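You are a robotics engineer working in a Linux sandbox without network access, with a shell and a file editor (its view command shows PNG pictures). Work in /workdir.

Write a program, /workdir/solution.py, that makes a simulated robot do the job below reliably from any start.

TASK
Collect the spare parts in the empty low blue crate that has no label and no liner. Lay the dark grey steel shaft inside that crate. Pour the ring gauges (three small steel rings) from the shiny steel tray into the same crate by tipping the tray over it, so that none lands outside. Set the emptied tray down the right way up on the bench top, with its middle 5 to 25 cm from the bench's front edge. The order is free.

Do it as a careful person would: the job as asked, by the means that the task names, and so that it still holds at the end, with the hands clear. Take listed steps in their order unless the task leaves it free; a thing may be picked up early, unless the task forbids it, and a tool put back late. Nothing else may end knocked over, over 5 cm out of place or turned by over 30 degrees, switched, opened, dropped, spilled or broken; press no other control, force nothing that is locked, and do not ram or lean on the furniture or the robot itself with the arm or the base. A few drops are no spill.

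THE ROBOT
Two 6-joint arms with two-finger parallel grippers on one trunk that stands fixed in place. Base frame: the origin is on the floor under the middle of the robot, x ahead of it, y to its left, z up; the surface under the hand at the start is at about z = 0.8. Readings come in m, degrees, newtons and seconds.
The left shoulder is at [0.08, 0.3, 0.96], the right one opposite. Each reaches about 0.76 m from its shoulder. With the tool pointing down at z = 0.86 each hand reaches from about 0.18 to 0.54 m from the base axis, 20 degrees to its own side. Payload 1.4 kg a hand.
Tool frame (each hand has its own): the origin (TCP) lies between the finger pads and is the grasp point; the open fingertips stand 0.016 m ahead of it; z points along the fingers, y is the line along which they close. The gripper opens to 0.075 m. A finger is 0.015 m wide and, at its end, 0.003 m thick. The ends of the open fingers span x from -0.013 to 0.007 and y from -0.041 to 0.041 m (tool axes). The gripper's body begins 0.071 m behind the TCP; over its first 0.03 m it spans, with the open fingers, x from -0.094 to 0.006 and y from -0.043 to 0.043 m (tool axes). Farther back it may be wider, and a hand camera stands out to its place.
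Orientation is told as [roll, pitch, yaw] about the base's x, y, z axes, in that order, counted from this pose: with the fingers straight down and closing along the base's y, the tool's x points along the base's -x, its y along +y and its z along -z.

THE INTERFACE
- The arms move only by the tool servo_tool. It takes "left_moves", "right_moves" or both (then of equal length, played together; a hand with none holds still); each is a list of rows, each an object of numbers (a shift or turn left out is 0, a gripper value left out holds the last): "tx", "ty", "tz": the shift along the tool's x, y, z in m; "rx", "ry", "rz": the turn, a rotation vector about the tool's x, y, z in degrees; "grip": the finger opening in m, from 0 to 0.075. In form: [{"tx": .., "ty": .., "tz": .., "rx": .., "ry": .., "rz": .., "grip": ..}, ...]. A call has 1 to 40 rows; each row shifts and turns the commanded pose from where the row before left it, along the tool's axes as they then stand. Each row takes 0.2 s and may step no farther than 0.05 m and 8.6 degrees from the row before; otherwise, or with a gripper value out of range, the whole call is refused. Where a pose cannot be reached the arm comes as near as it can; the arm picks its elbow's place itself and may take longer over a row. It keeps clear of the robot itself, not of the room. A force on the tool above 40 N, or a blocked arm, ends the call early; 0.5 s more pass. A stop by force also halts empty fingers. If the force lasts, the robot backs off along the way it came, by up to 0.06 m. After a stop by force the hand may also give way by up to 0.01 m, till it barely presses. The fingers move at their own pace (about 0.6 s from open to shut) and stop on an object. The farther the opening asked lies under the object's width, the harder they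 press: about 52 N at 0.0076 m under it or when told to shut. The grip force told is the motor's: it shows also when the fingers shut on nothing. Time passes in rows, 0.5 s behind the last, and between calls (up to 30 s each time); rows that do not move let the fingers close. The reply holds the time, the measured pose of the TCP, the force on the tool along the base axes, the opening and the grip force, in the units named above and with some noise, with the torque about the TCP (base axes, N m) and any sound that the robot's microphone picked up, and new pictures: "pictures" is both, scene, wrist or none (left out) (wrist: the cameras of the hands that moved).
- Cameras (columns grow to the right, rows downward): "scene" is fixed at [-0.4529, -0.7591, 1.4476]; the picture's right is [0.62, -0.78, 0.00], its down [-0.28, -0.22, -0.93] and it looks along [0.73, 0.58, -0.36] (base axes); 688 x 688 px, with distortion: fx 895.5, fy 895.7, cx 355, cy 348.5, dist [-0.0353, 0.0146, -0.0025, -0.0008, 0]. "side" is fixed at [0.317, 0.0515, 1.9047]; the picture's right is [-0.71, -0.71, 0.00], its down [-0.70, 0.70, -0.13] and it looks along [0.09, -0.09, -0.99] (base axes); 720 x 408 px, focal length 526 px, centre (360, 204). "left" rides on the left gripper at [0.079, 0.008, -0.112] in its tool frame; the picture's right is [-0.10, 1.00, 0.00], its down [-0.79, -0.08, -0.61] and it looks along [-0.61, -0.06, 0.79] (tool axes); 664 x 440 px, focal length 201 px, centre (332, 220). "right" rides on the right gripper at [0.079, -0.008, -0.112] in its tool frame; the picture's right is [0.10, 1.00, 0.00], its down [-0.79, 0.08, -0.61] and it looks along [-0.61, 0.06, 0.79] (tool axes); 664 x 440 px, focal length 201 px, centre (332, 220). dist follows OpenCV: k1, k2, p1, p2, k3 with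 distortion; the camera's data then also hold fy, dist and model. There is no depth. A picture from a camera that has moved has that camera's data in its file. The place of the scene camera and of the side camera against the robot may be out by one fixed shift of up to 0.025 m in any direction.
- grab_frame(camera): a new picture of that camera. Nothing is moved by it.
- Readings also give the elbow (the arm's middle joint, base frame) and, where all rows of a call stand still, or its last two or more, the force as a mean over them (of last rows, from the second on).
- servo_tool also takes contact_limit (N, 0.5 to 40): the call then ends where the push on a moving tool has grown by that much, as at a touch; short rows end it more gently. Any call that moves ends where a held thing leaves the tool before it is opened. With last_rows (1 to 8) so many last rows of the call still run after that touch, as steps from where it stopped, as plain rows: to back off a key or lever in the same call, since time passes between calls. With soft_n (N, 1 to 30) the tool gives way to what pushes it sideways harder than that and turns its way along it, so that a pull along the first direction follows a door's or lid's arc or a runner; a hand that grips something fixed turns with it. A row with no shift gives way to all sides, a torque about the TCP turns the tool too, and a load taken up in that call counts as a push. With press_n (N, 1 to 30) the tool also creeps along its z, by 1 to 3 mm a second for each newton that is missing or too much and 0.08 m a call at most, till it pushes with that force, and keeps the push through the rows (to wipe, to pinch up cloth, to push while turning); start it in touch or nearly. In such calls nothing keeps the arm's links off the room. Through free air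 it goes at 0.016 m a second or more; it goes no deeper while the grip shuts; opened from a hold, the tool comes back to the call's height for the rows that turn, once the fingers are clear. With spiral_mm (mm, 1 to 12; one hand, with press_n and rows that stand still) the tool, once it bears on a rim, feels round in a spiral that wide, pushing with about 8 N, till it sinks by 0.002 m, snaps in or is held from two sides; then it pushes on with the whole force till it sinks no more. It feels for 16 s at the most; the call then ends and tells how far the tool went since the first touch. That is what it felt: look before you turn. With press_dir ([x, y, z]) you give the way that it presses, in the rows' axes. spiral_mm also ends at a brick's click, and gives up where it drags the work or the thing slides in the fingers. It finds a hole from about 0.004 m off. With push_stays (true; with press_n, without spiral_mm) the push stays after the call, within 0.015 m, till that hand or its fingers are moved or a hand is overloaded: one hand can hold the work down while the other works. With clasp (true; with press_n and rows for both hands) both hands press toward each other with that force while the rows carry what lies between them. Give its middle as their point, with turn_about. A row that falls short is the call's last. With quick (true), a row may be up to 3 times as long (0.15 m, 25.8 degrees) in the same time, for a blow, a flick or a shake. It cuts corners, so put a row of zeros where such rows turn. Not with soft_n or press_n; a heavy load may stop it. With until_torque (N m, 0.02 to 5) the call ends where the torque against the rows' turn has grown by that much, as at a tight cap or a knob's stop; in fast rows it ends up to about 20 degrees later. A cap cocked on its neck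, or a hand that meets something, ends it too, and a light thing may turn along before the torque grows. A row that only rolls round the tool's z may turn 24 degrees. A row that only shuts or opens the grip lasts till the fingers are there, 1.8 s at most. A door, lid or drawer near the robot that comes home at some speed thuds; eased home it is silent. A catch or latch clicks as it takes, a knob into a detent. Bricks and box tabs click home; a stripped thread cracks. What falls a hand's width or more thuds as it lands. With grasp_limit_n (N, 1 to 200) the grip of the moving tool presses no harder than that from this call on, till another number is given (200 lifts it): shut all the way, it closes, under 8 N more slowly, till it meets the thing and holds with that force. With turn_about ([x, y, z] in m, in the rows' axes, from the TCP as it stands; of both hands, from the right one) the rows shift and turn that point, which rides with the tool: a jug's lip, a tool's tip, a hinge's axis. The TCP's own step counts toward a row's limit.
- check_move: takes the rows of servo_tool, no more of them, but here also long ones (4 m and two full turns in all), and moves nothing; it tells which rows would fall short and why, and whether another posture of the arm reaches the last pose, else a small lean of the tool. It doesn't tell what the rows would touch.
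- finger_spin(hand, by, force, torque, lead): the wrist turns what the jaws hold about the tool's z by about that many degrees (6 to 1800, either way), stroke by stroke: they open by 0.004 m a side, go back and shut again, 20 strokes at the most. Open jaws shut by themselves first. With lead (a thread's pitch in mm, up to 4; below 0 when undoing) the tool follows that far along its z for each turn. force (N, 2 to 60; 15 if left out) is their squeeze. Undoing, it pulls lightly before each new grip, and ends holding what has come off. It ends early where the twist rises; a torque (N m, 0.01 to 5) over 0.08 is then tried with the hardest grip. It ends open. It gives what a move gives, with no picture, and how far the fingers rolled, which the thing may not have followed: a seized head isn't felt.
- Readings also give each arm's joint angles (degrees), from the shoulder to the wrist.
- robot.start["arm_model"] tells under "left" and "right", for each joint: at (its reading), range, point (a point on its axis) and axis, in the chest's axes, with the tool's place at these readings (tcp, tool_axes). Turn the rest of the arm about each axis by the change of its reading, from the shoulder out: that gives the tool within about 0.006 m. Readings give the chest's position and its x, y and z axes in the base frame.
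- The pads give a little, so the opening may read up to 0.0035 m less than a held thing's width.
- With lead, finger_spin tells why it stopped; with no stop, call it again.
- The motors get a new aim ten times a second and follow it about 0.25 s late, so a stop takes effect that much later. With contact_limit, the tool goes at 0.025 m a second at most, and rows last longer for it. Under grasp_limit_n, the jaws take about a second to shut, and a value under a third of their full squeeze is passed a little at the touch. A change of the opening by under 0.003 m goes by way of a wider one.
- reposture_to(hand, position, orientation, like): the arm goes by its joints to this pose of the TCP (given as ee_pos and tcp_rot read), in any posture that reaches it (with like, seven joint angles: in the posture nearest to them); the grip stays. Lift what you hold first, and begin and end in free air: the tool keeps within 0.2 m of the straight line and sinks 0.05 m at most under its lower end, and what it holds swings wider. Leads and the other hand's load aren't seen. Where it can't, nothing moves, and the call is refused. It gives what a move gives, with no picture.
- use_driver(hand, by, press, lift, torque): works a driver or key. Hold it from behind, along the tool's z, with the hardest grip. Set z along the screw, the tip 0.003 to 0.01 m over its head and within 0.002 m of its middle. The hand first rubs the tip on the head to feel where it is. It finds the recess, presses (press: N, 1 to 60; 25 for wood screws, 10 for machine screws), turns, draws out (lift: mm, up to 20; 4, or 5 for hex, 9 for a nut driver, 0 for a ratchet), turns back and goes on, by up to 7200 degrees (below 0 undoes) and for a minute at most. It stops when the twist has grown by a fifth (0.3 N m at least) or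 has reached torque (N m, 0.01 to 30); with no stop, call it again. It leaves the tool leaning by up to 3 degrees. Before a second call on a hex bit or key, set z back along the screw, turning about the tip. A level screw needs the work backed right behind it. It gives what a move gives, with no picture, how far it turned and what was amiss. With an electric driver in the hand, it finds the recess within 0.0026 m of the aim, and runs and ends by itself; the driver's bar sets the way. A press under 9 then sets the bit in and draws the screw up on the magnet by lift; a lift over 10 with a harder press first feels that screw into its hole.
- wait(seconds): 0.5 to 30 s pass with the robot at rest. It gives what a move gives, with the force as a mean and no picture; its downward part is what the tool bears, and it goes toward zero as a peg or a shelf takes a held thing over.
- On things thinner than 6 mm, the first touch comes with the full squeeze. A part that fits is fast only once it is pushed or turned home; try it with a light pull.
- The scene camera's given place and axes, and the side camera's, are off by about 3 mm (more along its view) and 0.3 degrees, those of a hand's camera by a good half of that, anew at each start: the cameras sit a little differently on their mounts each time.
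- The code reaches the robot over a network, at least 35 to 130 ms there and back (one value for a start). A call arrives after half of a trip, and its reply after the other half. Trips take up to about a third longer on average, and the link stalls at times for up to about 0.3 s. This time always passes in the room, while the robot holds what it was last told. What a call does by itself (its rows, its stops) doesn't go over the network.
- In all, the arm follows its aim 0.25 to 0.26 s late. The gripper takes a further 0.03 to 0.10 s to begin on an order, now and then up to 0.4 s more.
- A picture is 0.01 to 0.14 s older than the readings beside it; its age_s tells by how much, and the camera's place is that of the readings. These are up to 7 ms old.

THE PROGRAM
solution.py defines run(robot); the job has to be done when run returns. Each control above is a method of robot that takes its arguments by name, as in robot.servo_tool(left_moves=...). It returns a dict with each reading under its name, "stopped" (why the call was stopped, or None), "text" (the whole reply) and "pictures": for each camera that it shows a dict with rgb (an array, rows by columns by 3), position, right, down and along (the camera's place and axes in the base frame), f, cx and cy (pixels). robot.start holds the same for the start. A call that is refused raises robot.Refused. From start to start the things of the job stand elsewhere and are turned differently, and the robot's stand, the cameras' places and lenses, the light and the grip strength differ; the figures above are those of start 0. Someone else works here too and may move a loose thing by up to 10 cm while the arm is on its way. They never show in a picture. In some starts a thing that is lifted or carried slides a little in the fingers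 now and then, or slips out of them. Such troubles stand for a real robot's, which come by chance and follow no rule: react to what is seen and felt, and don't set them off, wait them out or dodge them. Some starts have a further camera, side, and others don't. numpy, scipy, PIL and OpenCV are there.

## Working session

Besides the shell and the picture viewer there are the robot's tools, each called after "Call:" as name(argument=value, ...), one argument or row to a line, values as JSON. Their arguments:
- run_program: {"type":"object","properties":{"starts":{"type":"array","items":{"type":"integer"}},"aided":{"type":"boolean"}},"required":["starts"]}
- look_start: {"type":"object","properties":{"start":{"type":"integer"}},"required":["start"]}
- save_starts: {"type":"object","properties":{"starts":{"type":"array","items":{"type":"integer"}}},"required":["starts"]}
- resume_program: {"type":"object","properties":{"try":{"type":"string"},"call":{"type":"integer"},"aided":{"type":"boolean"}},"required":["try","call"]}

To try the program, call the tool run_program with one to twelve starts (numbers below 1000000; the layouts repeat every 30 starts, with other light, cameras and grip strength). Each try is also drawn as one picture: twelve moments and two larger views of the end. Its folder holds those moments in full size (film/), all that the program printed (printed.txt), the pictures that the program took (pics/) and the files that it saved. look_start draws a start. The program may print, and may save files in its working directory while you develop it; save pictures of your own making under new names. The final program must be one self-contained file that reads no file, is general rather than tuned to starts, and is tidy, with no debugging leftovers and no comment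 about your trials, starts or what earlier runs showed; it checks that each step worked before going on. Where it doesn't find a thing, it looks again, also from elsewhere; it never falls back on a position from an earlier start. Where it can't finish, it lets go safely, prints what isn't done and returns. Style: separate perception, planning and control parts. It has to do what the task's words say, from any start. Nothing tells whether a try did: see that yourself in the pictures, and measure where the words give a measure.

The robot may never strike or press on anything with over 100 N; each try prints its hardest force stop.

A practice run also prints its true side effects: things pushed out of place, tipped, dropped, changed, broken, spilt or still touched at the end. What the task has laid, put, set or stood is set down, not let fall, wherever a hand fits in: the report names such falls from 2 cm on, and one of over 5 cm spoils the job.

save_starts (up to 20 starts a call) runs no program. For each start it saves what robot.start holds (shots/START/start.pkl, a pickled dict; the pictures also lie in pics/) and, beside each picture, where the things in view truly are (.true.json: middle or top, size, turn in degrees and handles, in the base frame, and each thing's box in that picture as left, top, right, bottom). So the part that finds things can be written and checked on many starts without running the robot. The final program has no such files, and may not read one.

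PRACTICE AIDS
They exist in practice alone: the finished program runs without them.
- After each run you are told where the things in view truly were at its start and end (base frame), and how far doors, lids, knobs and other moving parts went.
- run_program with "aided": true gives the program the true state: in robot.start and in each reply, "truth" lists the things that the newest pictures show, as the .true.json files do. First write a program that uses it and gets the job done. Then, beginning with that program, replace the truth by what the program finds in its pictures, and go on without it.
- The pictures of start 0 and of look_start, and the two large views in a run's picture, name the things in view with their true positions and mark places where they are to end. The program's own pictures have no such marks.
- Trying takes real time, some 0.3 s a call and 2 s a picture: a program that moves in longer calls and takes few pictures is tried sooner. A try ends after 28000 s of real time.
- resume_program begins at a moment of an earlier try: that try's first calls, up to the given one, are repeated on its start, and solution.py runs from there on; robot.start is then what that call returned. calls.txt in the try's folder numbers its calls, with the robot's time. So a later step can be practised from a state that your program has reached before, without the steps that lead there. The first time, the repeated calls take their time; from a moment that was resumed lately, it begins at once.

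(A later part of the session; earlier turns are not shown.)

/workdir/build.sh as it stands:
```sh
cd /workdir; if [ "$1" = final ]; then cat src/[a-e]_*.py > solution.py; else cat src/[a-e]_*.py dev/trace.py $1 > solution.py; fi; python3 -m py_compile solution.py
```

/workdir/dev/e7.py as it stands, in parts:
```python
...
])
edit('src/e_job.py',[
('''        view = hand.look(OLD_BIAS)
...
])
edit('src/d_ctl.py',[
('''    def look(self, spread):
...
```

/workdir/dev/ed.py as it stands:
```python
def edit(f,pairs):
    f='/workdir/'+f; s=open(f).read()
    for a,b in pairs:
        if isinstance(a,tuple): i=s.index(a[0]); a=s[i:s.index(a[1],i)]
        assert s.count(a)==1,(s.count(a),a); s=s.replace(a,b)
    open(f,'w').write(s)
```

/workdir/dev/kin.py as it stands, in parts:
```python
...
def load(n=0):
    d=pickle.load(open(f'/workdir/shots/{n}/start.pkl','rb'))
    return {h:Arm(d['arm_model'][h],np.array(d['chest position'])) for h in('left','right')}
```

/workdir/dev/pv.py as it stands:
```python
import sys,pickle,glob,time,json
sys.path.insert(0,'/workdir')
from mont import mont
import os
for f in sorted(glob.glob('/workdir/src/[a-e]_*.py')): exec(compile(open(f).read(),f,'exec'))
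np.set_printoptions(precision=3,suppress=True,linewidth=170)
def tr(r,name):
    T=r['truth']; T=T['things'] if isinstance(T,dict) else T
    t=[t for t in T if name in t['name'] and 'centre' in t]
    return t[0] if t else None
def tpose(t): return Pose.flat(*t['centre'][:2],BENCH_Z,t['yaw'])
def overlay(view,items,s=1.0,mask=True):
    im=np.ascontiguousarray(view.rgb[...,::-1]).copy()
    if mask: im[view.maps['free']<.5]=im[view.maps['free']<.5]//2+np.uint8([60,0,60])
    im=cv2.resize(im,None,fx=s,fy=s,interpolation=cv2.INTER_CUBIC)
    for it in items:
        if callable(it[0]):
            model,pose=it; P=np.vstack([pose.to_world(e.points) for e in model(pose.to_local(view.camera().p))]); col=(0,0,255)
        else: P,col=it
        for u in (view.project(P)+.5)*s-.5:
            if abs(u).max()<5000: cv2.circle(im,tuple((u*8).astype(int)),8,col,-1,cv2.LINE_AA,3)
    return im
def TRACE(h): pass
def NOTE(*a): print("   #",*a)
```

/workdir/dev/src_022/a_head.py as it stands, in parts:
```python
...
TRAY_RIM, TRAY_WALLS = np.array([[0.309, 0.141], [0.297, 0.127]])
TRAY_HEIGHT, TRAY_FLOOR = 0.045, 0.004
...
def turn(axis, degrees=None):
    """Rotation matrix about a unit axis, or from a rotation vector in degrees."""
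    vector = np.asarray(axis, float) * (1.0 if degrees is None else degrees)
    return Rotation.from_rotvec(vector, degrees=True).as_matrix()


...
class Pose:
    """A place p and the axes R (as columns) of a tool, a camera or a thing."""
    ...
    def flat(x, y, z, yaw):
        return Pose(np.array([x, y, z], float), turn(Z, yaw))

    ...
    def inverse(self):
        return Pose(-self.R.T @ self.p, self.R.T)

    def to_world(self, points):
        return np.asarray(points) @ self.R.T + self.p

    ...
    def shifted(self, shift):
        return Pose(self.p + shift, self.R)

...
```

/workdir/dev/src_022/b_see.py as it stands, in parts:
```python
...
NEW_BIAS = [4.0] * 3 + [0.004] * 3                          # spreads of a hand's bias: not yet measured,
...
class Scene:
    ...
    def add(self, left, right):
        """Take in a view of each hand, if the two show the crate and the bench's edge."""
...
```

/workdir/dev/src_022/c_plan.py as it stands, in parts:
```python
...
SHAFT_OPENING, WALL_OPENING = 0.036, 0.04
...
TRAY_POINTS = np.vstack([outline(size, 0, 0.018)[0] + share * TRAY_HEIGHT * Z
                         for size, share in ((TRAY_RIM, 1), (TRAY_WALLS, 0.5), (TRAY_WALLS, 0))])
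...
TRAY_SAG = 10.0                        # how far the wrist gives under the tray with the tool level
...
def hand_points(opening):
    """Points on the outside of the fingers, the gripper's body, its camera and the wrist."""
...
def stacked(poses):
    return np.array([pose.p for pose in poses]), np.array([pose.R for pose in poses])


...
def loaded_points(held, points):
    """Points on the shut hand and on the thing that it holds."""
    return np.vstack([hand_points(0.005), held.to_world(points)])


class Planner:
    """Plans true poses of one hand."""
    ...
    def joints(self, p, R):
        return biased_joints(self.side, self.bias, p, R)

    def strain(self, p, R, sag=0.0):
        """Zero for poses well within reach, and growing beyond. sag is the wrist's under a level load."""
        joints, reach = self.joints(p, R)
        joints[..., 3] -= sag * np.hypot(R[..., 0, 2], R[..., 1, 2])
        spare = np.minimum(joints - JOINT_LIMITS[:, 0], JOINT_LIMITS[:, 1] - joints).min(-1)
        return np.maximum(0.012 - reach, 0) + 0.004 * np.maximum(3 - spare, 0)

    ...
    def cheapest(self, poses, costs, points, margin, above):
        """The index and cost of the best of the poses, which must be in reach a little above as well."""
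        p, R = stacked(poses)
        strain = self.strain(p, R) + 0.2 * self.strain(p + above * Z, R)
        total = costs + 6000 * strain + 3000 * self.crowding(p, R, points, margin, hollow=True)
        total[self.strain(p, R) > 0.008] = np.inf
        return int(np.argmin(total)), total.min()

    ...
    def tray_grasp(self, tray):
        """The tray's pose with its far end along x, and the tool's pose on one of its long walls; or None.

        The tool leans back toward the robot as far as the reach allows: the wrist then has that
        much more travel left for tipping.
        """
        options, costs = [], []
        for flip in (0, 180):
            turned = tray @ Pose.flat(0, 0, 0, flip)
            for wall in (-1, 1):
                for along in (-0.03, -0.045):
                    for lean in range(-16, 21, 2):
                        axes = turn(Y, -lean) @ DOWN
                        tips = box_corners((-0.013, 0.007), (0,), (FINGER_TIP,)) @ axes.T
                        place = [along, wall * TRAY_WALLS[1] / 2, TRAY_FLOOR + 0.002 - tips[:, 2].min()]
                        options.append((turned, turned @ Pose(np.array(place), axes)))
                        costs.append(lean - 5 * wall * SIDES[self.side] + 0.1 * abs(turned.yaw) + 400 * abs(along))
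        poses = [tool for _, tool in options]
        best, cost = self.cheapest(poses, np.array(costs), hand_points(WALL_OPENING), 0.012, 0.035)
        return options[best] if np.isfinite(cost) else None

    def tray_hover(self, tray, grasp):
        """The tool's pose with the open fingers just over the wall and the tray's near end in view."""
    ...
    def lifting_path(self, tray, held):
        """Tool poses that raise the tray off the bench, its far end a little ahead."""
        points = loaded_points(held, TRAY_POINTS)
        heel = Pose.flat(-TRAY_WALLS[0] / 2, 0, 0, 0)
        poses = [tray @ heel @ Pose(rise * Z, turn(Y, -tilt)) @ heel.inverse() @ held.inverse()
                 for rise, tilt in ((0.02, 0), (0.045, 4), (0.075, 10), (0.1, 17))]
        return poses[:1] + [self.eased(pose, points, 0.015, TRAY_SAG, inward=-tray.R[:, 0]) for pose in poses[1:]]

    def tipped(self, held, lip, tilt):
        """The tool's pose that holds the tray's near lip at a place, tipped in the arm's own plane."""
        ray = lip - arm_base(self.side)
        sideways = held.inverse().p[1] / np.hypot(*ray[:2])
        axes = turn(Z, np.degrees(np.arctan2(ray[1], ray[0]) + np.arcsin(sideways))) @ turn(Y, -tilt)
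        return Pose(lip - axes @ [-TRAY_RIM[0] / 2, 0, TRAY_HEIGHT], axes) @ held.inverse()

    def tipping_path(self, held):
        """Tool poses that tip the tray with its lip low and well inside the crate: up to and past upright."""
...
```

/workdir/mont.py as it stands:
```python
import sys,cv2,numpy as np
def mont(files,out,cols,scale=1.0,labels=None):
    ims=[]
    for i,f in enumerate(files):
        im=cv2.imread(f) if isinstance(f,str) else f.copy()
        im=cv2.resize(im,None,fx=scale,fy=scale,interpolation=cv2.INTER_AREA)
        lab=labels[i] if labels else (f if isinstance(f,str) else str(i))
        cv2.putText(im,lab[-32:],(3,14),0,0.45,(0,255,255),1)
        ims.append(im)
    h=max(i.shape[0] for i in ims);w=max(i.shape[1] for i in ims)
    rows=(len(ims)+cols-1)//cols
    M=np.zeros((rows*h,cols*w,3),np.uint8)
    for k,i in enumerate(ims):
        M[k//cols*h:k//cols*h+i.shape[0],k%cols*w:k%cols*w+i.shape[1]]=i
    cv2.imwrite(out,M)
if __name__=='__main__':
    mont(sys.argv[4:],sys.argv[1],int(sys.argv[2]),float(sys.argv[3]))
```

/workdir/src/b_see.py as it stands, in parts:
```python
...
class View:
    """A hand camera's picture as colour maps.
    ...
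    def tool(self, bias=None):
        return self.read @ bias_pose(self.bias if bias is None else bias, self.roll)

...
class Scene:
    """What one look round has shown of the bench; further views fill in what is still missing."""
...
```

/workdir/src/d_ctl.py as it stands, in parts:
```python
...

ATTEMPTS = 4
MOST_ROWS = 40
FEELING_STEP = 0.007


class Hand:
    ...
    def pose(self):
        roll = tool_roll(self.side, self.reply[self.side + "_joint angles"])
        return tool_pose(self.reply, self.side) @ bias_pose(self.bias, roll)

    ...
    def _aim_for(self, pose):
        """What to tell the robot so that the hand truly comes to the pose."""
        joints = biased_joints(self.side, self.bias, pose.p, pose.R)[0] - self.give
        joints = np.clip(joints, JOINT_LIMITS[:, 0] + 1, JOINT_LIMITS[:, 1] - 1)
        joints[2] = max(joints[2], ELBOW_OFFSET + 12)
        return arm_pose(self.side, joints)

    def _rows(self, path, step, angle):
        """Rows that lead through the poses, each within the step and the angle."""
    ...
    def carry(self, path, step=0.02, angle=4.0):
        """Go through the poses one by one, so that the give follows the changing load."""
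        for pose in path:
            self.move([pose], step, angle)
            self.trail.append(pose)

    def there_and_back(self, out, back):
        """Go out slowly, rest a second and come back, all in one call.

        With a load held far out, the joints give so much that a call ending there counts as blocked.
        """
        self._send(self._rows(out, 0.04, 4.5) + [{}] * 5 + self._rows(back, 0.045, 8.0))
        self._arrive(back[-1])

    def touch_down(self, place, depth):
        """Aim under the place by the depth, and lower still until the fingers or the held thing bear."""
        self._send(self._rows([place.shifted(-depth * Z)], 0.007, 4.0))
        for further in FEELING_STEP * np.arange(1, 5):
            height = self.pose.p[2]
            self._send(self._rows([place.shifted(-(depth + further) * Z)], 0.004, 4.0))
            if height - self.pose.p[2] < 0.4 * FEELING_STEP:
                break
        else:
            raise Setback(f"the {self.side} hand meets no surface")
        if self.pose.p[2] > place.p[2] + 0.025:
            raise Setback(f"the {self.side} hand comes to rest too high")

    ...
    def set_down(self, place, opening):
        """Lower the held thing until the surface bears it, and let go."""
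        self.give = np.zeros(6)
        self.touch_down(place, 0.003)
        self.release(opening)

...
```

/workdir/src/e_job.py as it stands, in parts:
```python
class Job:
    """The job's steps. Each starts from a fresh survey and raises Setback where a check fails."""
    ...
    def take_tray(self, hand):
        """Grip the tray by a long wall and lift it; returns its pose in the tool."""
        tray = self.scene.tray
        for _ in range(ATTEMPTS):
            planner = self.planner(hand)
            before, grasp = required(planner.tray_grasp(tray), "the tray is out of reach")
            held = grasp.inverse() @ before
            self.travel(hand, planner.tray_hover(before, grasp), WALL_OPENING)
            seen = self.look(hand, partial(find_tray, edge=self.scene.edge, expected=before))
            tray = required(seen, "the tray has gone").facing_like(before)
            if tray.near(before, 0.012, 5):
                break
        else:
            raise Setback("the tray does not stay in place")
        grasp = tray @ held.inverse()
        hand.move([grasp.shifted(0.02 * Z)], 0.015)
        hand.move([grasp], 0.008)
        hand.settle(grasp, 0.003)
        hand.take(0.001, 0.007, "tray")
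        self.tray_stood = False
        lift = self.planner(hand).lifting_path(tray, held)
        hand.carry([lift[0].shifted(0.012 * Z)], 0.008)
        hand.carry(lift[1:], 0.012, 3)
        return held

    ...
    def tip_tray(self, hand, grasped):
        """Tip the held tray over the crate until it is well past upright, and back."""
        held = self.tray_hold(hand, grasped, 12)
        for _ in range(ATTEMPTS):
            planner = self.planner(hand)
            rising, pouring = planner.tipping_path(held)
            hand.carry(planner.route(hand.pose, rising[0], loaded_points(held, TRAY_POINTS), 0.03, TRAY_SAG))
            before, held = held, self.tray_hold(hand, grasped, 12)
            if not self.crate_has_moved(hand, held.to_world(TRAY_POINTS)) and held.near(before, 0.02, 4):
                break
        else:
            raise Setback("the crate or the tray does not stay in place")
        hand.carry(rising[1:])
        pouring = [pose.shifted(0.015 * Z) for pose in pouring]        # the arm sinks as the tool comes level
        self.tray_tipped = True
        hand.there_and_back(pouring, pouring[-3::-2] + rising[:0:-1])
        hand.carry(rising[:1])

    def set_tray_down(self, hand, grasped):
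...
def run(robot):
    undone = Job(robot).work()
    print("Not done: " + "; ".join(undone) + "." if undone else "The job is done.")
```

```bash
cd /workdir; sed -n 150,400p runs/023_start170/trace.txt | cut -c1-150 | head -70; cat dev/sim.py | head -40; ls -la dev/scenes.pkl; grep -l scenes.pkl dev/*.py
```

```text
t=178.2 l p=[0.321 0.22  1.051] z=[ 0.28  0.   -0.96] lag=[ 0 -1  1] F=[0.9, -1.9, 1.9] op=0.0 q=[19, -7, 96, 71, 97, 18]  stops so far: 2, the hardes
# >> take_tray
# tray_grasp ([ 0.511 -0.37   0.8  ]/-1.7,[ 0.48  -0.433  0.824]/178.3)
t=181.5 r p=[ 0.44  -0.432  0.889] z=[-0.13 -0.01 -0.99] lag=[2 1 2] F=[-10.4, 3.8, -1.4] op=0.0399 q=[-17, 44, 65, 72, 92, -15]  stops so far: 2, the
t=182.3 r p=[ 0.44  -0.432  0.889] z=[-0.13 -0.01 -0.99] lag=[2 0 2] F=[-5.4, 1.3, -0.1] op=0.0399 q=[-17, 44, 65, 72, 92, -15]  stops so far: 2, the 
# crate confirmed [ 0.9  5.3 -1.2] [ 7.  1. -0.]
# tray [ 0.514 -0.374  0.8  ]/-2.4
t=187.8 r p=[ 0.478 -0.439  0.841] z=[-0.15  0.01 -0.99] lag=[-1 -2  0] F=[-11.6, 3.4, -1.6] op=0.0399 q=[-17, 61, 45, 77, 91, -14]  stops so far: 2, 
t=189.0 r p=[ 0.481 -0.436  0.824] z=[-0.15  0.01 -0.99] lag=[-2 -2  1] F=[0.7, -1.0, 0.1] op=0.0399 q=[-16, 62, 46, 74, 91, -13]  stops so far: 2, th
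t=190.4 r p=[ 0.481 -0.437  0.824] z=[-0.15  0.01 -0.99] lag=[-2 -3  1] F=[-4.3, 1.3, 0.9] op=0.0027 q=[-16, 62, 47, 74, 91, -13]  stops so far: 2, th
t=192.1 r p=[ 0.486 -0.439  0.845] z=[-0.13 -0.01 -0.99] lag=[  2  -6 -10] F=[-3.7, 0.8, -5.4] op=0.0027 q=[-16, 62, 43, 77, 92, -13]  stops so far: 2
t=193.4 r p=[ 0.478 -0.437  0.867] z=[-0.1  -0.01 -1.  ] lag=[  1  -7 -20] F=[16.0, -4.4, -3.8] op=0.0027 q=[-17, 56, 49, 76, 91, -12]  stops so far: 
t=195.0 r p=[ 0.474 -0.428  0.934] z=[ 0.05  0.02 -1.  ] lag=[ 1  0 -5] F=[4.5, -1.8, -0.2] op=0.0001 q=[-17, 43, 55, 74, 87, -14]  stops so far: 2, t
# SETBACK in take_tray the right hand has lost what it held
# >> recover
t=196.1 l p=[0.321 0.22  1.051] z=[ 0.28  0.   -0.96] lag=[0 0 1] F=[0.7, -0.5, 1.5] op=0.0 q=[19, -7, 96, 71, 97, 18]  stops so far: 2, the hardest a
# reposture
t=196.9 l p=[0.321 0.22  1.051] z=[ 0.28  0.   -0.96] lag=[0 0 0] F=[0.3, -0.1, 0.2] op=0.0 q=[19, -7, 96, 71, 97, 18] stopped (right hand): the held 
# reposture
t=197.6 l p=[0.321 0.22  1.051] z=[ 0.28  0.   -0.96] lag=[0 0 0] F=[-0.5, -0.4, -0.5] op=0.0 q=[19, -7, 96, 71, 97, 18]  stops so far: 2, the hardest
# >> recover
t=198.7 r p=[ 0.474 -0.427  0.933] z=[ 0.05  0.02 -1.  ] lag=[ 1  1 -5] F=[-0.8, 0.1, 0.1] op=0.0001 q=[-17, 43, 55, 74, 87, -14]  stops so far: 2, th
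# reposture
t=199.5 r p=[ 0.474 -0.427  0.933] z=[ 0.05  0.02 -1.  ] lag=[0 0 0] F=[0.6, -0.4, 0.0] op=0.0001 q=[-17, 43, 55, 74, 87, -14]  stops so far: 2, the h
# >> survey
t=200.5 l p=[0.319 0.211 1.051] z=[ 0.28 -0.   -0.96] lag=[-1  1  1] F=[1.7, -1.3, 2.5] op=0.0 q=[21, -7, 96, 71, 97, 20]  stops so far: 2, the hardes
t=203.4 r p=[ 0.321 -0.206  1.05 ] z=[ 0.28  0.   -0.96] lag=[1 4 0] F=[3.2, 0.8, 3.4] op=0.0001 q=[19, -5, 93, 72, 94, 19]  stops so far: 2, the hard
t=204.2 l p=[0.319 0.21  1.05 ] z=[ 0.28 -0.   -0.96] lag=[-1  0  1] F=[-0.3, -0.1, 0.8] op=0.0 q=[21, -7, 96, 71, 97, 20]  stops so far: 2, the harde
t=205.0 r p=[ 0.321 -0.206  1.05 ] z=[ 0.27  0.   -0.96] lag=[1 4 0] F=[2.0, 0.4, 2.6] op=0.0001 q=[19, -5, 93, 72, 94, 19]  stops so far: 2, the hard
# scene crate [ 0.514 -0.049  0.8  ]/-1.2 tray [ 0.544 -0.4    0.8  ]/-5.6 shaft [ 0.453 -0.001  0.819]/78.8 rings 0 False bias [array([1.4, 5.3, 1.1]
t=211.0 l p=[0.32  0.218 1.051] z=[ 0.27  0.   -0.96] lag=[-1 -2  1] F=[0.8, -1.4, 1.5] op=0.0 q=[19, -7, 96, 71, 97, 19]  stops so far: 2, the hardes
# >> take_tray
# tray_grasp ([ 0.544 -0.4    0.8  ]/-5.6,[ 0.508 -0.46   0.822]/174.4)
t=214.4 r p=[ 0.467 -0.461  0.887] z=[ 0.01 -0.01 -1.  ] lag=[2 0 3] F=[-9.0, 3.3, -1.4] op=0.0399 q=[-20, 46, 62, 66, 90, -14]  stops so far: 2, the 
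t=215.2 r p=[ 0.467 -0.461  0.887] z=[ 0.01 -0.02 -1.  ] lag=[ 2 -1  3] F=[-5.8, 2.9, -1.8] op=0.0399 q=[-20, 46, 62, 66, 90, -14]  stops so far: 2, t
# crate confirmed [ 1.2  5.4 -0.8] [10.  1.  0.]
# tray None
# SETBACK in take_tray the tray has gone
# >> recover
t=221.5 l p=[0.32  0.219 1.051] z=[ 0.27  0.   -0.96] lag=[-1 -1  1] F=[0.3, -1.7, 1.7] op=0.0 q=[19, -7, 96, 71, 97, 19]  stops so far: 2, the hardes
# reposture
t=222.3 l p=[0.32  0.219 1.051] z=[ 0.27  0.   -0.96] lag=[0 0 0] F=[0.2, -0.5, -0.4] op=0.0 q=[19, -7, 96, 71, 97, 19]  stops so far: 2, the hardest 
# >> recover
t=223.4 r p=[ 0.466 -0.459  0.885] z=[ 0.01 -0.02 -1.  ] lag=[ 2 -1  3] F=[-5.0, 2.4, -1.2] op=0.0399 q=[-20, 46, 62, 66, 90, -14]  stops so far: 2, t
# reposture
t=224.2 r p=[ 0.466 -0.459  0.885] z=[ 0.02 -0.02 -1.  ] lag=[ 1 -1  1] F=[0.4, 0.1, -0.8] op=0.0399 q=[-20, 46, 61, 66, 90, -14]  stops so far: 2, th
# >> survey
t=225.0 l p=[0.318 0.211 1.051] z=[ 0.27  0.   -0.96] lag=[-2  1  1] F=[0.9, 0.0, 2.1] op=0.0 q=[21, -7, 96, 71, 97, 21]  stops so far: 2, the hardest
t=226.5 r p=[ 0.468 -0.458  0.945] z=[ 0.02 -0.03 -1.  ] lag=[2 1 5] F=[-11.6, 5.0, -4.5] op=0.0399 q=[-20, 47, 46, 80, 90, -14]  stops so far: 2, the
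t=229.9 r p=[ 0.321 -0.21   1.046] z=[ 0.27  0.   -0.96] lag=[2 2 2] F=[-1.5, -2.0, -2.6] op=0.0 q=[18, -5, 93, 71, 94, 18]  stops so far: 2, the hard
t=230.7 l p=[0.318 0.211 1.051] z=[ 0.27  0.   -0.96] lag=[-2  1  1] F=[-0.1, 1.8, 0.1] op=0.0 q=[21, -7, 96, 71, 97, 21]  stops so far: 2, the hardes
t=231.5 r p=[ 0.321 -0.21   1.046] z=[ 0.27  0.   -0.96] lag=[2 1 2] F=[0.6, 0.4, 1.1] op=0.0 q=[18, -5, 93, 71, 94, 18]  stops so far: 2, the hardest
# scene crate [ 0.512 -0.05   0.8  ]/-1.5 tray [ 0.538 -0.4    0.8  ]/-6.1 shaft [ 0.452 -0.001  0.819]/78.7 rings 0 False bias [array([1.6, 5.3, 1.3]
t=238.0 l p=[0.321 0.219 1.05 ] z=[ 0.28 -0.   -0.96] lag=[-1  0  0] F=[3.9, -2.9, 4.0] op=0.0 q=[19, -7, 96, 70, 97, 19]  stops so far: 2, the hardes
# >> take_tray
# tray_grasp ([ 0.538 -0.4    0.8  ]/-6.1,[ 0.502 -0.46   0.822]/173.9)
t=241.4 r p=[ 0.46  -0.455  0.883] z=[ 0.   -0.01 -1.  ] lag=[1 1 1] F=[-7.8, 3.8, -1.9] op=0.0401 q=[-20, 44, 64, 65, 90, -14]  stops so far: 2, the 
t=242.2 r p=[ 0.46  -0.455  0.882] z=[ 0.   -0.01 -1.  ] lag=[1 1 1] F=[-6.0, 2.2, -0.8] op=0.0401 q=[-20, 44, 64, 65, 90, -14]  stops so far: 2, the 
# crate confirmed [ 1.3  5.3 -0.6] [12.  1. -0.]
# tray None
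# SETBACK in take_tray the tray has gone
# >> recover
t=247.3 l p=[0.321 0.22  1.049] z=[ 0.27  0.   -0.96] lag=[-1  0  0] F=[0.7, -0.5, 1.8] op=0.0 q=[19, -7, 96, 70, 97, 19]  stops so far: 2, the hardes
# reposture
t=248.1 l p=[0.321 0.219 1.049] z=[ 0.27  0.   -0.96] lag=[0 0 0] F=[-0.3, -0.7, 0.3] op=0.0 q=[19, -7, 96, 70, 97, 19]  stops so far: 2, the hardest 
# >> recover
t=249.1 r p=[ 0.458 -0.453  0.881] z=[ 0.   -0.02 -1.  ] lag=[1 0 1] F=[-5.2, 1.7, -1.3] op=0.0401 q=[-20, 44, 64, 65, 90, -14]  stops so far: 2, the 
# reposture
t=249.9 r p=[ 0.459 -0.453  0.882] z=[ 0.   -0.02 -1.  ] lag=[1 0 1] F=[-0.7, 0.3, -0.2] op=0.0401 q=[-20, 45, 64, 66, 90, -14]  stops so far: 2, the 
# >> survey
# offline dry run of the planner on recorded scenes with moved things
from pv import *
import copy
SC='/workdir/dev/scenes.pkl'
if not os.path.exists(SC):
    out={}
    for f in sorted(glob.glob('/workdir/runs/00[79]*/log.pkl')):
        n=int(f.split('start')[1].split('/')[0])
        log=pickle.load(open(f,'rb')); V=[View(r,s,np.zeros(6)) for s,b,r,*_ in log[:2]]; s=Scene(); s.add(*V); s.views=[]; out[n]=(s.__dict__,V[0].bias,V[1].bias)
    pickle.dump(out,open(SC,'wb'))
class FH(Hand):
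    def __init__(s,side,bias,job):
        s.side,s.bias,s.job,s.give,s.trail=side,bias,job,np.zeros(6),[]; s.aim=survey_pose(side,VIEWPOINTS[0]); s.op=0;s.load=None
    pose=property(lambda s:s.aim@bias_pose(s.bias)); opening=property(lambda s:s.op)
    def _arrive(s,p): s.job.worst('miss',-np.linalg.norm(s.pose.p-p.p))
    def _rows(s,path,step,angle):
        s.cur=getattr(s,'cur',None) or s.aim
        return Hand._rows(s,path,step,angle)
    def _send(s,rows,**k):
        s.job.worst('rows',-len(rows)/1000)
        for r in rows:
            s.op=r.get('grip',s.op)
            if 'tx' in r: s.cur=s.cur@Pose(np.array([r['tx'],r['ty'],r['tz']]),turn([r['rx'],r['ry'],r['rz']]))
            T=s.cur@bias_pose(s.bias); P=T.to_world(hand_points(s.op)); sc=s.job.scene
            if s.trail and s.load is not None: P=np.vstack([P,(T@s.load[0]).to_world(s.load[1])]); s.job.worst('bench',(P[:,2].min()-.8) if T.p[2]>.87 else 1)
            s.job.worst('crate',sc.crate_gap(P,True).min()); s.job.worst('clutter',sc.clutter_gap(np.vstack([P,motor_points(s.side,T.p,T.R)])).min())
    def take(s,a,b,name):
        s.op=.005; s.trail=[s.pose]; sc=s.job.scene
        s.load=(s.pose.inverse()@sc.shaft,SHAFT_POINTS) if name=='shaft' else (s.pose.inverse()@sc.tray,TRAY_POINTS)
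        s.job.info.append(f"lean{np.degrees(np.arccos(-s.pose.R[2,2])):.0f}")
    def release(s,o):
        if s.side=='right': t=s.pose@s.load[0]; s.job.scene.tray=Pose.flat(*t.p[:2],.8,t.yaw); s.job.info.append(f"depth{s.job.scene.edge.depth(t.p):.2f}/{t.yaw:.0f}")
        s.trail=[]; s.op=o
    def there_and_back(s,out,back):
        lips=[s.job.scene.crate.to_local((p@s.load[0]).to_world(box_corners((-.155,.155),(0,),(.045,)))) for p in out]; lips=[l[np.argmin(l[:,2])] for l in lips]
        s.job.info.append(f"lip{lips[3].round(2)}..{lips[-1][2]:.2f}"); Hand.there_and_back(s,out,back)
    def look(s): return None
class FJ(Job):
    def __init__(s,scene,bl,br): s.scene=scene; s.hands={'left':FH('left',bl,s),'right':FH('right',br,s)}; s.w={}; s.info=[]
    def worst(s,k,v): s.w[k]=min(s.w.get(k,9),v)
-rw-r--r-- 1 agent agent 32851592 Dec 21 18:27 dev/scenes.pkl
dev/sim.py
```

```bash
cd /workdir/dev; cat > e8.py <<'EOF'
from ed import edit
edit('src/c_plan.py',[
('''        The tool leans back toward the robot as far as the reach allows: the wrist then has that
        much more travel left for tipping.
''','''        The tool leans back toward the robot as far as a slightly bent arm allows: the wrist then has
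        that much more travel left for tipping.
'''),
('''        poses = [tool for _, tool in options]
        best, cost = self.cheapest(poses, np.array(costs), hand_points(WALL_OPENING), 0.012, 0.035)
''','''        poses = [tool for _, tool in options]
        reach = self.joints(*stacked([tool.shifted(0.02 * Z) for tool in poses]))[1]
        costs = np.array(costs) + 1000 * np.maximum(0.022 - reach, 0)
        best, cost = self.cheapest(poses, costs, hand_points(WALL_OPENING), 0.012, 0.035)
'''),
(('''        """Tool poses that raise the tray off the bench, its far end a little ahead."""''','''    def tipped('''),
'''        """Tool poses that raise the tray off the bench: as it stands, then with its far end a little ahead."""
        points, level = loaded_points(held, TRAY_POINTS), Pose.flat(*tray.p, tray.yaw)
        heel = Pose.flat(-TRAY_WALLS[0] / 2, 0, 0, 0)
        poses = [level @ heel @ Pose(rise * Z, turn(Y, -tilt)) @ heel.inverse() @ held.inverse()
                 for rise, tilt in ((0.045, 4), (0.075, 10), (0.1, 17))]
        eased = [self.eased(pose, points, 0.015, TRAY_SAG, inward=-level.R[:, 0]) for pose in poses]
        return [tray.shifted(0.02 * Z) @ held.inverse(), *eased]

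'''),
])
edit('src/d_ctl.py',[
('ATTEMPTS = 4\n','ATTEMPTS = 6\n'),
('''    def touch_down(self, place, depth):
        """Aim under the place by the depth, and lower still until the fingers or the held thing bear."""
''','''    def touch_down(self, place, depth, highest=0.025):
        """Aim under the place by the depth, and lower still until the fingers or the held thing bear."""
'''),
('''        if self.pose.p[2] > place.p[2] + 0.025:''','''        if self.pose.p[2] > place.p[2] + highest:'''),
('''        self.touch_down(place, 0.003)
''','''        self.touch_down(place, 0.003, 0.04)
'''),
])
edit('src/e_job.py',[
('''        hand.carry([lift[0].shifted(0.012 * Z)], 0.008)
''','''        hand.carry([lift[0].shifted(0.012 * Z - 0.008 * tray.R[:, 0])], 0.008)
'''),
('''        hand.carry(rising[1:])
        pouring = [pose.shifted(0.015 * Z) for pose in pouring]        # the arm sinks as the tool comes level
        self.tray_tipped = True
        hand.there_and_back(pouring, pouring[-3::-2] + rising[:0:-1])
        hand.carry(rising[:1])
''','''        low, steep, steepest = rising
        hand.carry([steep])
        pouring = [pose.shifted(LEVEL_SINK * Z) for pose in (steepest, *pouring)]
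        self.tray_tipped = True
        hand.there_and_back(pouring, [*pouring[-3::-2], steep])
        hand.carry([low])
'''),
])
edit('src/d_ctl.py',[('FEELING_STEP = 0.007\n','FEELING_STEP = 0.007\nLEVEL_SINK = 0.034                     # how far the loaded arm sinks as the tool comes level\n')])
EOF
python3 e8.py; sed -n 40,80p sim.py; ls ../shots | tr '\n' ' '; grep -l "tipping_path" *.py; cat ctx.sh
```

```text
    def worst(s,k,v): s.w[k]=min(s.w.get(k,9),v)
    def look(s,h): return None
    def crate_has_moved(s,h,l): return False
    def tray_hold(s,h,g,m): return Pose(np.zeros(3),turn(Y,s.slide))@g
    def home(s):
        for h in s.hands.values(): s.withdraw(h); s.travel(h,survey_pose(h.side,VIEWPOINTS[0]),0.)
import pv
def one(arg):
    n,seed,again=arg; d,bl,br=pickle.load(open(SC,'rb'))[n]; sc=Scene(); sc.__dict__=d; rng=np.random.default_rng(seed*1000+n)
    J=FJ(sc,bl,br); J.slide=0
    if seed:
        for name,pts in(('shaft',SHAFT_POINTS),('tray',TRAY_POINTS)):
            for _ in range(300):
                p=getattr(sc,name); q=Pose.flat(*(p.p+rng.uniform(.02,.1)*heading(rng.uniform(0,360))),p.yaw+rng.uniform(-15,15)); W=q.to_world(pts)
                if outside_by(sc.crate.to_local(W),CRATE_RIM).min()>.005 and sc.clutter.distance(W,False).min()>.003 and sc.edge.depth(q.p)>.05: setattr(sc,name,q); break
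    sc.shaft_in=lambda v,e:sc.shaft; pv.find_tray=lambda v,e:sc.tray
    tag=f"{n}/{seed} s{sc.shaft.p[:2].round(2)} t{sc.tray.p[:2].round(2)}"
    for step in (J.lay_shaft,J.pour_rings)+((J.pour_rings,) if again else ()):
        try: step(); J.home()
        except Setback as e: J.info.append('!!'+str(e)); break
    return tag+' '+' '.join(J.info)+' '+' '.join(f"{k}{v*1000:.0f}" for k,v in J.w.items())
if __name__=='__main__':
    from multiprocessing import Pool
    ns=[n for n in pickle.load(open(SC,'rb')) if n>=90 or n%30>11]
    for l in Pool(os.cpu_count()).imap(one,[(n,int(s),len(sys.argv)>2) for s in sys.argv[1].split(',') for n in ns]): print(l)
0 1 10 11 12 13 14 15 16 17 18 19 2 3 4 5 6 7 8 9 final_022.py
s13.py
s5.py
# usage: ctx.sh dir pattern before after
grep -B${3:-4} -A${4:-2} -- "$2" /workdir/runs/$1/trace.txt | cut -c1-230
```

```bash
cd /workdir/dev; cat > s44.py <<'EOF'
from pv import *
from multiprocessing import Pool
cv2.setNumThreads(1)
class FH(Hand):
    def __init__(s,side,bias): s.side,s.bias,s.give=side,bias,np.zeros(6)
def one(run):
    L=pickle.load(open(run+'/log.pkl','rb'))
    sc=Scene(); V=[View(x[2],x[0],np.zeros(6),NEW_BIAS) for x in L[:2]]; sc.add(*V)
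    P=Planner('right',V[1].bias,sc)
    tray,g=P.tray_grasp(sc.tray); held=g.inverse()@tray
    j,reach=P.joints(g.p,g.R)
    out=f"{run[14:]} tray {sc.tray.p[:2].round(3)} tilt {np.degrees(np.arccos(sc.tray.R[2,2])):.1f} lean {np.degrees(np.arcsin((tray.R.T@g.R)[0,2])):.0f} q{j.round()} reach {reach:.3f}"
    try:
        rising,pouring=P.tipping_path(held)
        h=FH('right',V[1].bias); h.aim=h._aim_for(rising[1])
        pp=[p.shifted(LEVEL_SINK*Z) for p in (rising[2],*pouring)]
        n=len(h._rows(pp,0.04,4.5))+5+len(h._rows([*pp[-3::-2],rising[1]],0.045,8.0))
        lips=[(p@held).to_world([-TRAY_RIM[0]/2,0,TRAY_HEIGHT]) for p in pouring]
        out+=f" rows {n} lipz {[round(l[2]-.8,3) for l in lips[2::2]]} strain {max(P.strain(p.p,p.R,TRAY_SAG) for p in pouring):.3f}"
    except Setback as e: out+=' !! '+str(e)
    return out
if __name__=='__main__':
    runs=[d for a in sys.argv[1:] for d in sorted(glob.glob('/workdir/runs/'+a)) if os.path.exists(d+'/log.pkl')]
    for o in Pool(os.cpu_count()).imap(one,runs): print(o,flush=True)
EOF
PYTHONPATH=.:$PYTHONPATH python3 s44.py '01[5-9]*' '023*'
```

```text
015_start120 tray [ 0.463 -0.268] tilt 0.0 lean -8 q[-4. 46. 78. 63. 90. -5.] reach 0.078 rows 35 lipz [np.float64(0.105), np.float64(0.115), np.float64(0.215)] strain 0.000
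015_start123 tray [ 0.469 -0.268] tilt 0.0 lean -10 q[-4. 50. 71. 68. 91. -7.] reach 0.063 rows 35 lipz [np.float64(0.105), np.float64(0.115), np.float64(0.225)] strain 0.000
015_start126 tray [ 0.474 -0.268] tilt 0.0 lean -10 q[-3. 53. 66. 71. 93. -4.] reach 0.054 rows 35 lipz [np.float64(0.105), np.float64(0.115), np.float64(0.215)] strain 0.000
015_start132 tray [ 0.469 -0.316] tilt 0.0 lean -10 q[-10.  50.  71.  67.  92.  -9.] reach 0.063 rows 35 lipz [np.float64(0.105), np.float64(0.115), np.float64(0.225)] strain 0.000
015_start133 tray [ 0.421 -0.361] tilt 0.0 lean -14 q[-17.  45.  81.  65.  93. -14.] reach 0.086 rows 34 lipz [np.float64(0.105), np.float64(0.125), np.float64(0.215)] strain 0.000
015_start134 tray [ 0.462 -0.371] tilt 0.0 lean -12 q[-17.  55.  63.  73.  91. -15.] reach 0.047 rows 35 lipz [np.float64(0.105), np.float64(0.105), np.float64(0.215)] strain 0.000
015_start135 tray [ 0.469 -0.366] tilt 0.0 lean -8 q[-16.  53.  65.  70.  92. -16.] reach 0.050 rows 35 lipz [np.float64(0.105), np.float64(0.125), np.float64(0.225)] strain 0.000
015_start138 tray [ 0.421 -0.269] tilt 0.0 lean -10 q[-4. 37. 94. 56. 91. -3.] reach 0.120 rows 36 lipz [np.float64(0.105), np.float64(0.125), np.float64(0.235)] strain 0.000
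016_start124 tray [ 0.467 -0.316] tilt 0.0 lean -12 q[-11.  50.  70.  68.  89. -12.] reach 0.061 rows 37 lipz [np.float64(0.105), np.float64(0.105), np.float64(0.215)] strain 0.000
016_start125 tray [ 0.47  -0.367] tilt 0.0 lean -12 q[-16.  55.  62.  72.  94. -15.] reach 0.045 rows 35 lipz [np.float64(0.105), np.float64(0.115), np.float64(0.225)] strain 0.000
016_start127 tray [ 0.468 -0.318] tilt 0.0 lean -10 q[-10.  51.  69.  69.  91. -12.] reach 0.059 rows 35 lipz [np.float64(0.105), np.float64(0.115), np.float64(0.225)] strain 0.000
016_start128 tray [ 0.465 -0.321] tilt nan lean -12 q[-11.  53.  66.  72.  92. -11.] reach 0.053 rows 35 lipz [np.float64(0.105), np.float64(0.105), np.float64(0.205)] strain 0.000
016_start129 tray [ 0.396 -0.369] tilt 0.0 lean -10 q[-19.  39.  91.  60.  93. -19.] reach 0.112 rows 35 lipz [np.float64(0.105), np.float64(0.135), np.float64(0.215)] strain 0.000
017_start150 tray [ 0.467 -0.267] tilt 0.0 lean -14 q[-4. 50. 73. 71. 90. -4.] reach 0.067 rows 34 lipz [np.float64(0.105), np.float64(0.115), np.float64(0.205)] strain 0.000
017_start153 tray [ 0.467 -0.27 ] tilt 0.0 lean -12 q[-4. 51. 69. 71. 91. -7.] reach 0.059 rows 35 lipz [np.float64(0.105), np.float64(0.105), np.float64(0.205)] strain 0.000
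017_start155 tray [ 0.466 -0.366] tilt 0.0 lean -12 q[-16.  54.  63.  72.  94. -15.] reach 0.048 rows 35 lipz [np.float64(0.105), np.float64(0.115), np.float64(0.215)] strain 0.000
017_start159 tray [ 0.427 -0.368] tilt 0.0 lean -8 q[-18.  45.  80.  64.  93. -17.] reach 0.085 rows 35 lipz [np.float64(0.105), np.float64(0.135), np.float64(0.225)] strain 0.000
017_start163 tray [ 0.418 -0.365] tilt 0.0 lean -16 q[-18.  46.  80.  66.  93. -15.] reach 0.083 rows 34 lipz [np.float64(0.105), np.float64(0.115), np.float64(0.205)] strain 0.000
017_start164 tray [ 0.466 -0.368] tilt 0.0 lean -14 q[-17.  59.  56.  79.  92. -15.] reach 0.034 rows 34 lipz [np.float64(0.105), np.float64(0.105), np.float64(0.195)] strain 0.000
017_start167 tray [ 0.466 -0.368] tilt 0.0 lean -14 q[-16.  55.  62.  73.  93. -18.] reach 0.045 rows 35 lipz [np.float64(0.105), np.float64(0.105), np.float64(0.215)] strain 0.000
017_start168 tray [ 0.415 -0.269] tilt 0.0 lean -12 q[-4. 36. 95. 56. 91. -4.] reach 0.124 rows 35 lipz [np.float64(0.105), np.float64(0.125), np.float64(0.235)] strain 0.000
018_start151 tray [ 0.466 -0.318] tilt 0.0 lean -16 q[-11.  52.  68.  74.  92. -13.] reach 0.057 rows 34 lipz [np.float64(0.105), np.float64(0.115), np.float64(0.195)] strain 0.000
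018_start152 tray [ 0.518 -0.315] tilt 0.0 lean -4 q[-10.  59.  53.  72.  90.  -9.] reach 0.030 rows 35 lipz [np.float64(0.105), np.float64(0.125), np.float64(0.225)] strain 0.000
018_start154 tray [ 0.47  -0.313] tilt 0.0 lean -12 q[-10.  52.  67.  70.  90. -11.] reach 0.055 rows 35 lipz [np.float64(0.105), np.float64(0.105), np.float64(0.205)] strain 0.000
018_start156 tray [ 0.472 -0.268] tilt 0.0 lean -10 q[-3. 52. 68. 70. 93. -4.] reach 0.057 rows 35 lipz [np.float64(0.105), np.float64(0.115), np.float64(0.215)] strain 0.000
018_start157 tray [ 0.469 -0.318] tilt 0.0 lean -16 q[-10.  54.  65.  76.  93. -11.] reach 0.051 rows 34 lipz [np.float64(0.105), np.float64(0.115), np.float64(0.195)] strain 0.000
018_start158 tray [ 0.474 -0.315] tilt 0.0 lean -12 q[-10.  56.  60.  75.  92. -11.] reach 0.042 rows 35 lipz [np.float64(0.105), np.float64(0.105), np.float64(0.205)] strain 0.000
019_start160 tray [ 0.462 -0.322] tilt 0.0 lean -12 q[-11.  56.  61.  78.  92. -12.] reach 0.043 rows 34 lipz [np.float64(0.105), np.float64(0.105), np.float64(0.185)] strain 0.000
019_start161 tray [ 0.514 -0.316] tilt 0.0 lean -8 q[-10.  61.  50.  76.  90. -10.] reach 0.026 rows 37 lipz [np.float64(0.105), np.float64(0.115), np.float64(0.235)] strain 0.000
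019_start162 tray [ 0.467 -0.317] tilt nan lean -12 q[-11.  51.  69.  69.  92.  -9.] reach 0.059 rows 37 lipz [np.float64(0.105), np.float64(0.105), np.float64(0.215)] strain 0.000
019_start165 tray [ 0.462 -0.369] tilt 0.0 lean -8 q[-17.  52.  68.  68.  92. -16.] reach 0.057 rows 36 lipz [np.float64(0.105), np.float64(0.125), np.float64(0.225)] strain 0.000
019_start166 tray [ 0.469 -0.317] tilt 0.0 lean -6 q[-11.  50.  71.  67.  91. -11.] reach 0.063 rows 35 lipz [np.float64(0.105), np.float64(0.115), np.float64(0.225)] strain 0.000
023_start170 tray [ 0.513 -0.368] tilt 0.0 lean -8 q[-15.  59.  54.  70.  91. -15.] reach 0.031 rows 35 lipz [np.float64(0.105), np.float64(0.155), np.float64(0.265)] strain 0.000
023_start171 tray [ 0.418 -0.368] tilt 0.0 lean -10 q[-19.  47.  79.  68.  93. -17.] reach 0.080 rows 34 lipz [np.float64(0.105), np.float64(0.115), np.float64(0.195)] strain 0.000
023_start172 tray [ 0.518 -0.367] tilt 0.0 lean -2 q[-15.  60.  50.  72.  92. -19.] reach 0.026 rows 35 lipz [np.float64(0.105), np.float64(0.145), np.float64(0.255)] strain 0.000
023_start173 tray [ 0.475 -0.319] tilt 0.0 lean -8 q[-10.  58.  58.  77.  92. -10.] reach 0.038 rows 34 lipz [np.float64(0.105), np.float64(0.115), np.float64(0.195)] strain 0.000
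023_start174 tray [ 0.469 -0.32 ] tilt 0.0 lean -10 q[-11.  55.  63.  74.  92. -13.] reach 0.047 rows 34 lipz [np.float64(0.105), np.float64(0.115), np.float64(0.205)] strain 0.000
023_start175 tray [ 0.517 -0.265] tilt 0.0 lean -6 q[-3. 61. 50. 76. 92. -1.] reach 0.026 rows 36 lipz [np.float64(0.105), np.float64(0.115), np.float64(0.225)] strain 0.000
023_start176 tray [ 0.421 -0.27 ] tilt nan lean -8 q[-4. 41. 89. 61. 93. -4.] reach 0.106 rows 35 lipz [np.float64(0.105), np.float64(0.115), np.float64(0.215)] strain 0.000
023_start177 tray [ 0.469 -0.313] tilt 0.0 lean -8 q[-10.  48.  74.  65.  91. -13.] reach 0.069 rows 35 lipz [np.float64(0.105), np.float64(0.125), np.float64(0.235)] strain 0.000
023_start178 tray [ 0.464 -0.32 ] tilt 0.0 lean -8 q[-11.  49.  73.  66.  92. -10.] reach 0.067 rows 36 lipz [np.float64(0.105), np.float64(0.115), np.float64(0.225)] strain 0.000
023_start179 tray [ 0.464 -0.373] tilt 0.0 lean -12 q[-17.  56.  60.  75.  93. -19.] reach 0.042 rows 36 lipz [np.float64(0.105), np.float64(0.105), np.float64(0.205)] strain 0.000
023_start180 tray [ 0.466 -0.268] tilt 0.0 lean -8 q[-4. 47. 76. 64. 90. -5.] reach 0.074 rows 35 lipz [np.float64(0.105), np.float64(0.115), np.float64(0.225)] strain 0.000
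023_start29 tray [ 0.467 -0.37 ] tilt 0.0 lean -10 q[-16.  55.  62.  73.  94. -19.] reach 0.046 rows 35 lipz [np.float64(0.105), np.float64(0.115), np.float64(0.215)] strain 0.000/workdir/dev/s44.py:12: RuntimeWarning: invalid value encountered in arccos
  out=f"{run[14:]} tray {sc.tray.p[:2].round(3)} tilt {np.degrees(np.arccos(sc.tray.R[2,2])):.1f} lean {np.degrees(np.arcsin((tray.R.T@g.R)[0,2])):.0f} q{j.round()} reach {reach:.3f}"
/workdir/dev/s44.py:12: RuntimeWarning: invalid value encountered in arccos
  out=f"{run[14:]} tray {sc.tray.p[:2].round(3)} tilt {np.degrees(np.arccos(sc.tray.R[2,2])):.1f} lean {np.degrees(np.arcsin((tray.R.T@g.R)[0,2])):.0f} q{j.round()} reach {reach:.3f}"
```

```bash
cd /workdir; sed -n 60,76p runs/023_start180/calls.txt | cut -c1-150; sed -n 114,124p runs/023_start170/calls.txt | cut -c1-150; cat > dev/t_laid.py <<'EOF'

_jinit=Job.__init__
def _ji(self,robot): _jinit(self,robot); self.shaft_laid=True
Job.__init__=_ji
EOF
sh build.sh dev/t_laid.py; grep -n "SETBACK\|^# >>" runs/023_start180/trace.txt | head -20
```

```text
60 107.6 s servo_tool
61 109.2 s servo_tool
62 110.9 s servo_tool
63 112.3 s servo_tool
64 114.0 s servo_tool
65 115.4 s servo_tool
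66 116.5 s wait
67 117.3 s reposture_to
68 118.2 s reposture_to
69 119.3 s wait
70 120.1 s reposture_to
71 121.6 s servo_tool
72 124.1 s servo_tool
73 124.9 s servo_tool
74 125.8 s servo_tool
75 132.6 s servo_tool
76 135.0 s servo_tool
114 193.4 s servo_tool
115 195.0 s servo_tool
116 196.1 s wait
117 196.9 s reposture_to
118 197.6 s reposture_to
119 198.7 s wait
120 199.5 s reposture_to
121 200.5 s servo_tool
122 203.4 s servo_tool
123 204.2 s servo_tool
124 205.0 s servo_tool
1:# >> survey
9:# >> lay_shaft
11:# >> take_shaft
39:# >> survey
47:# >> take_tray
60:# SETBACK in take_tray the right hand has lost what it held
61:# >> recover
67:# >> recover
71:# >> survey
79:# >> take_tray
96:# SETBACK in take_tray the right hand has lost what it held
97:# >> recover
103:# >> recover
107:# >> survey
114:# >> take_tray
120:# SETBACK in take_tray the tray has gone
121:# >> recover
125:# >> recover
129:# >> survey
137:# >> take_tray
```

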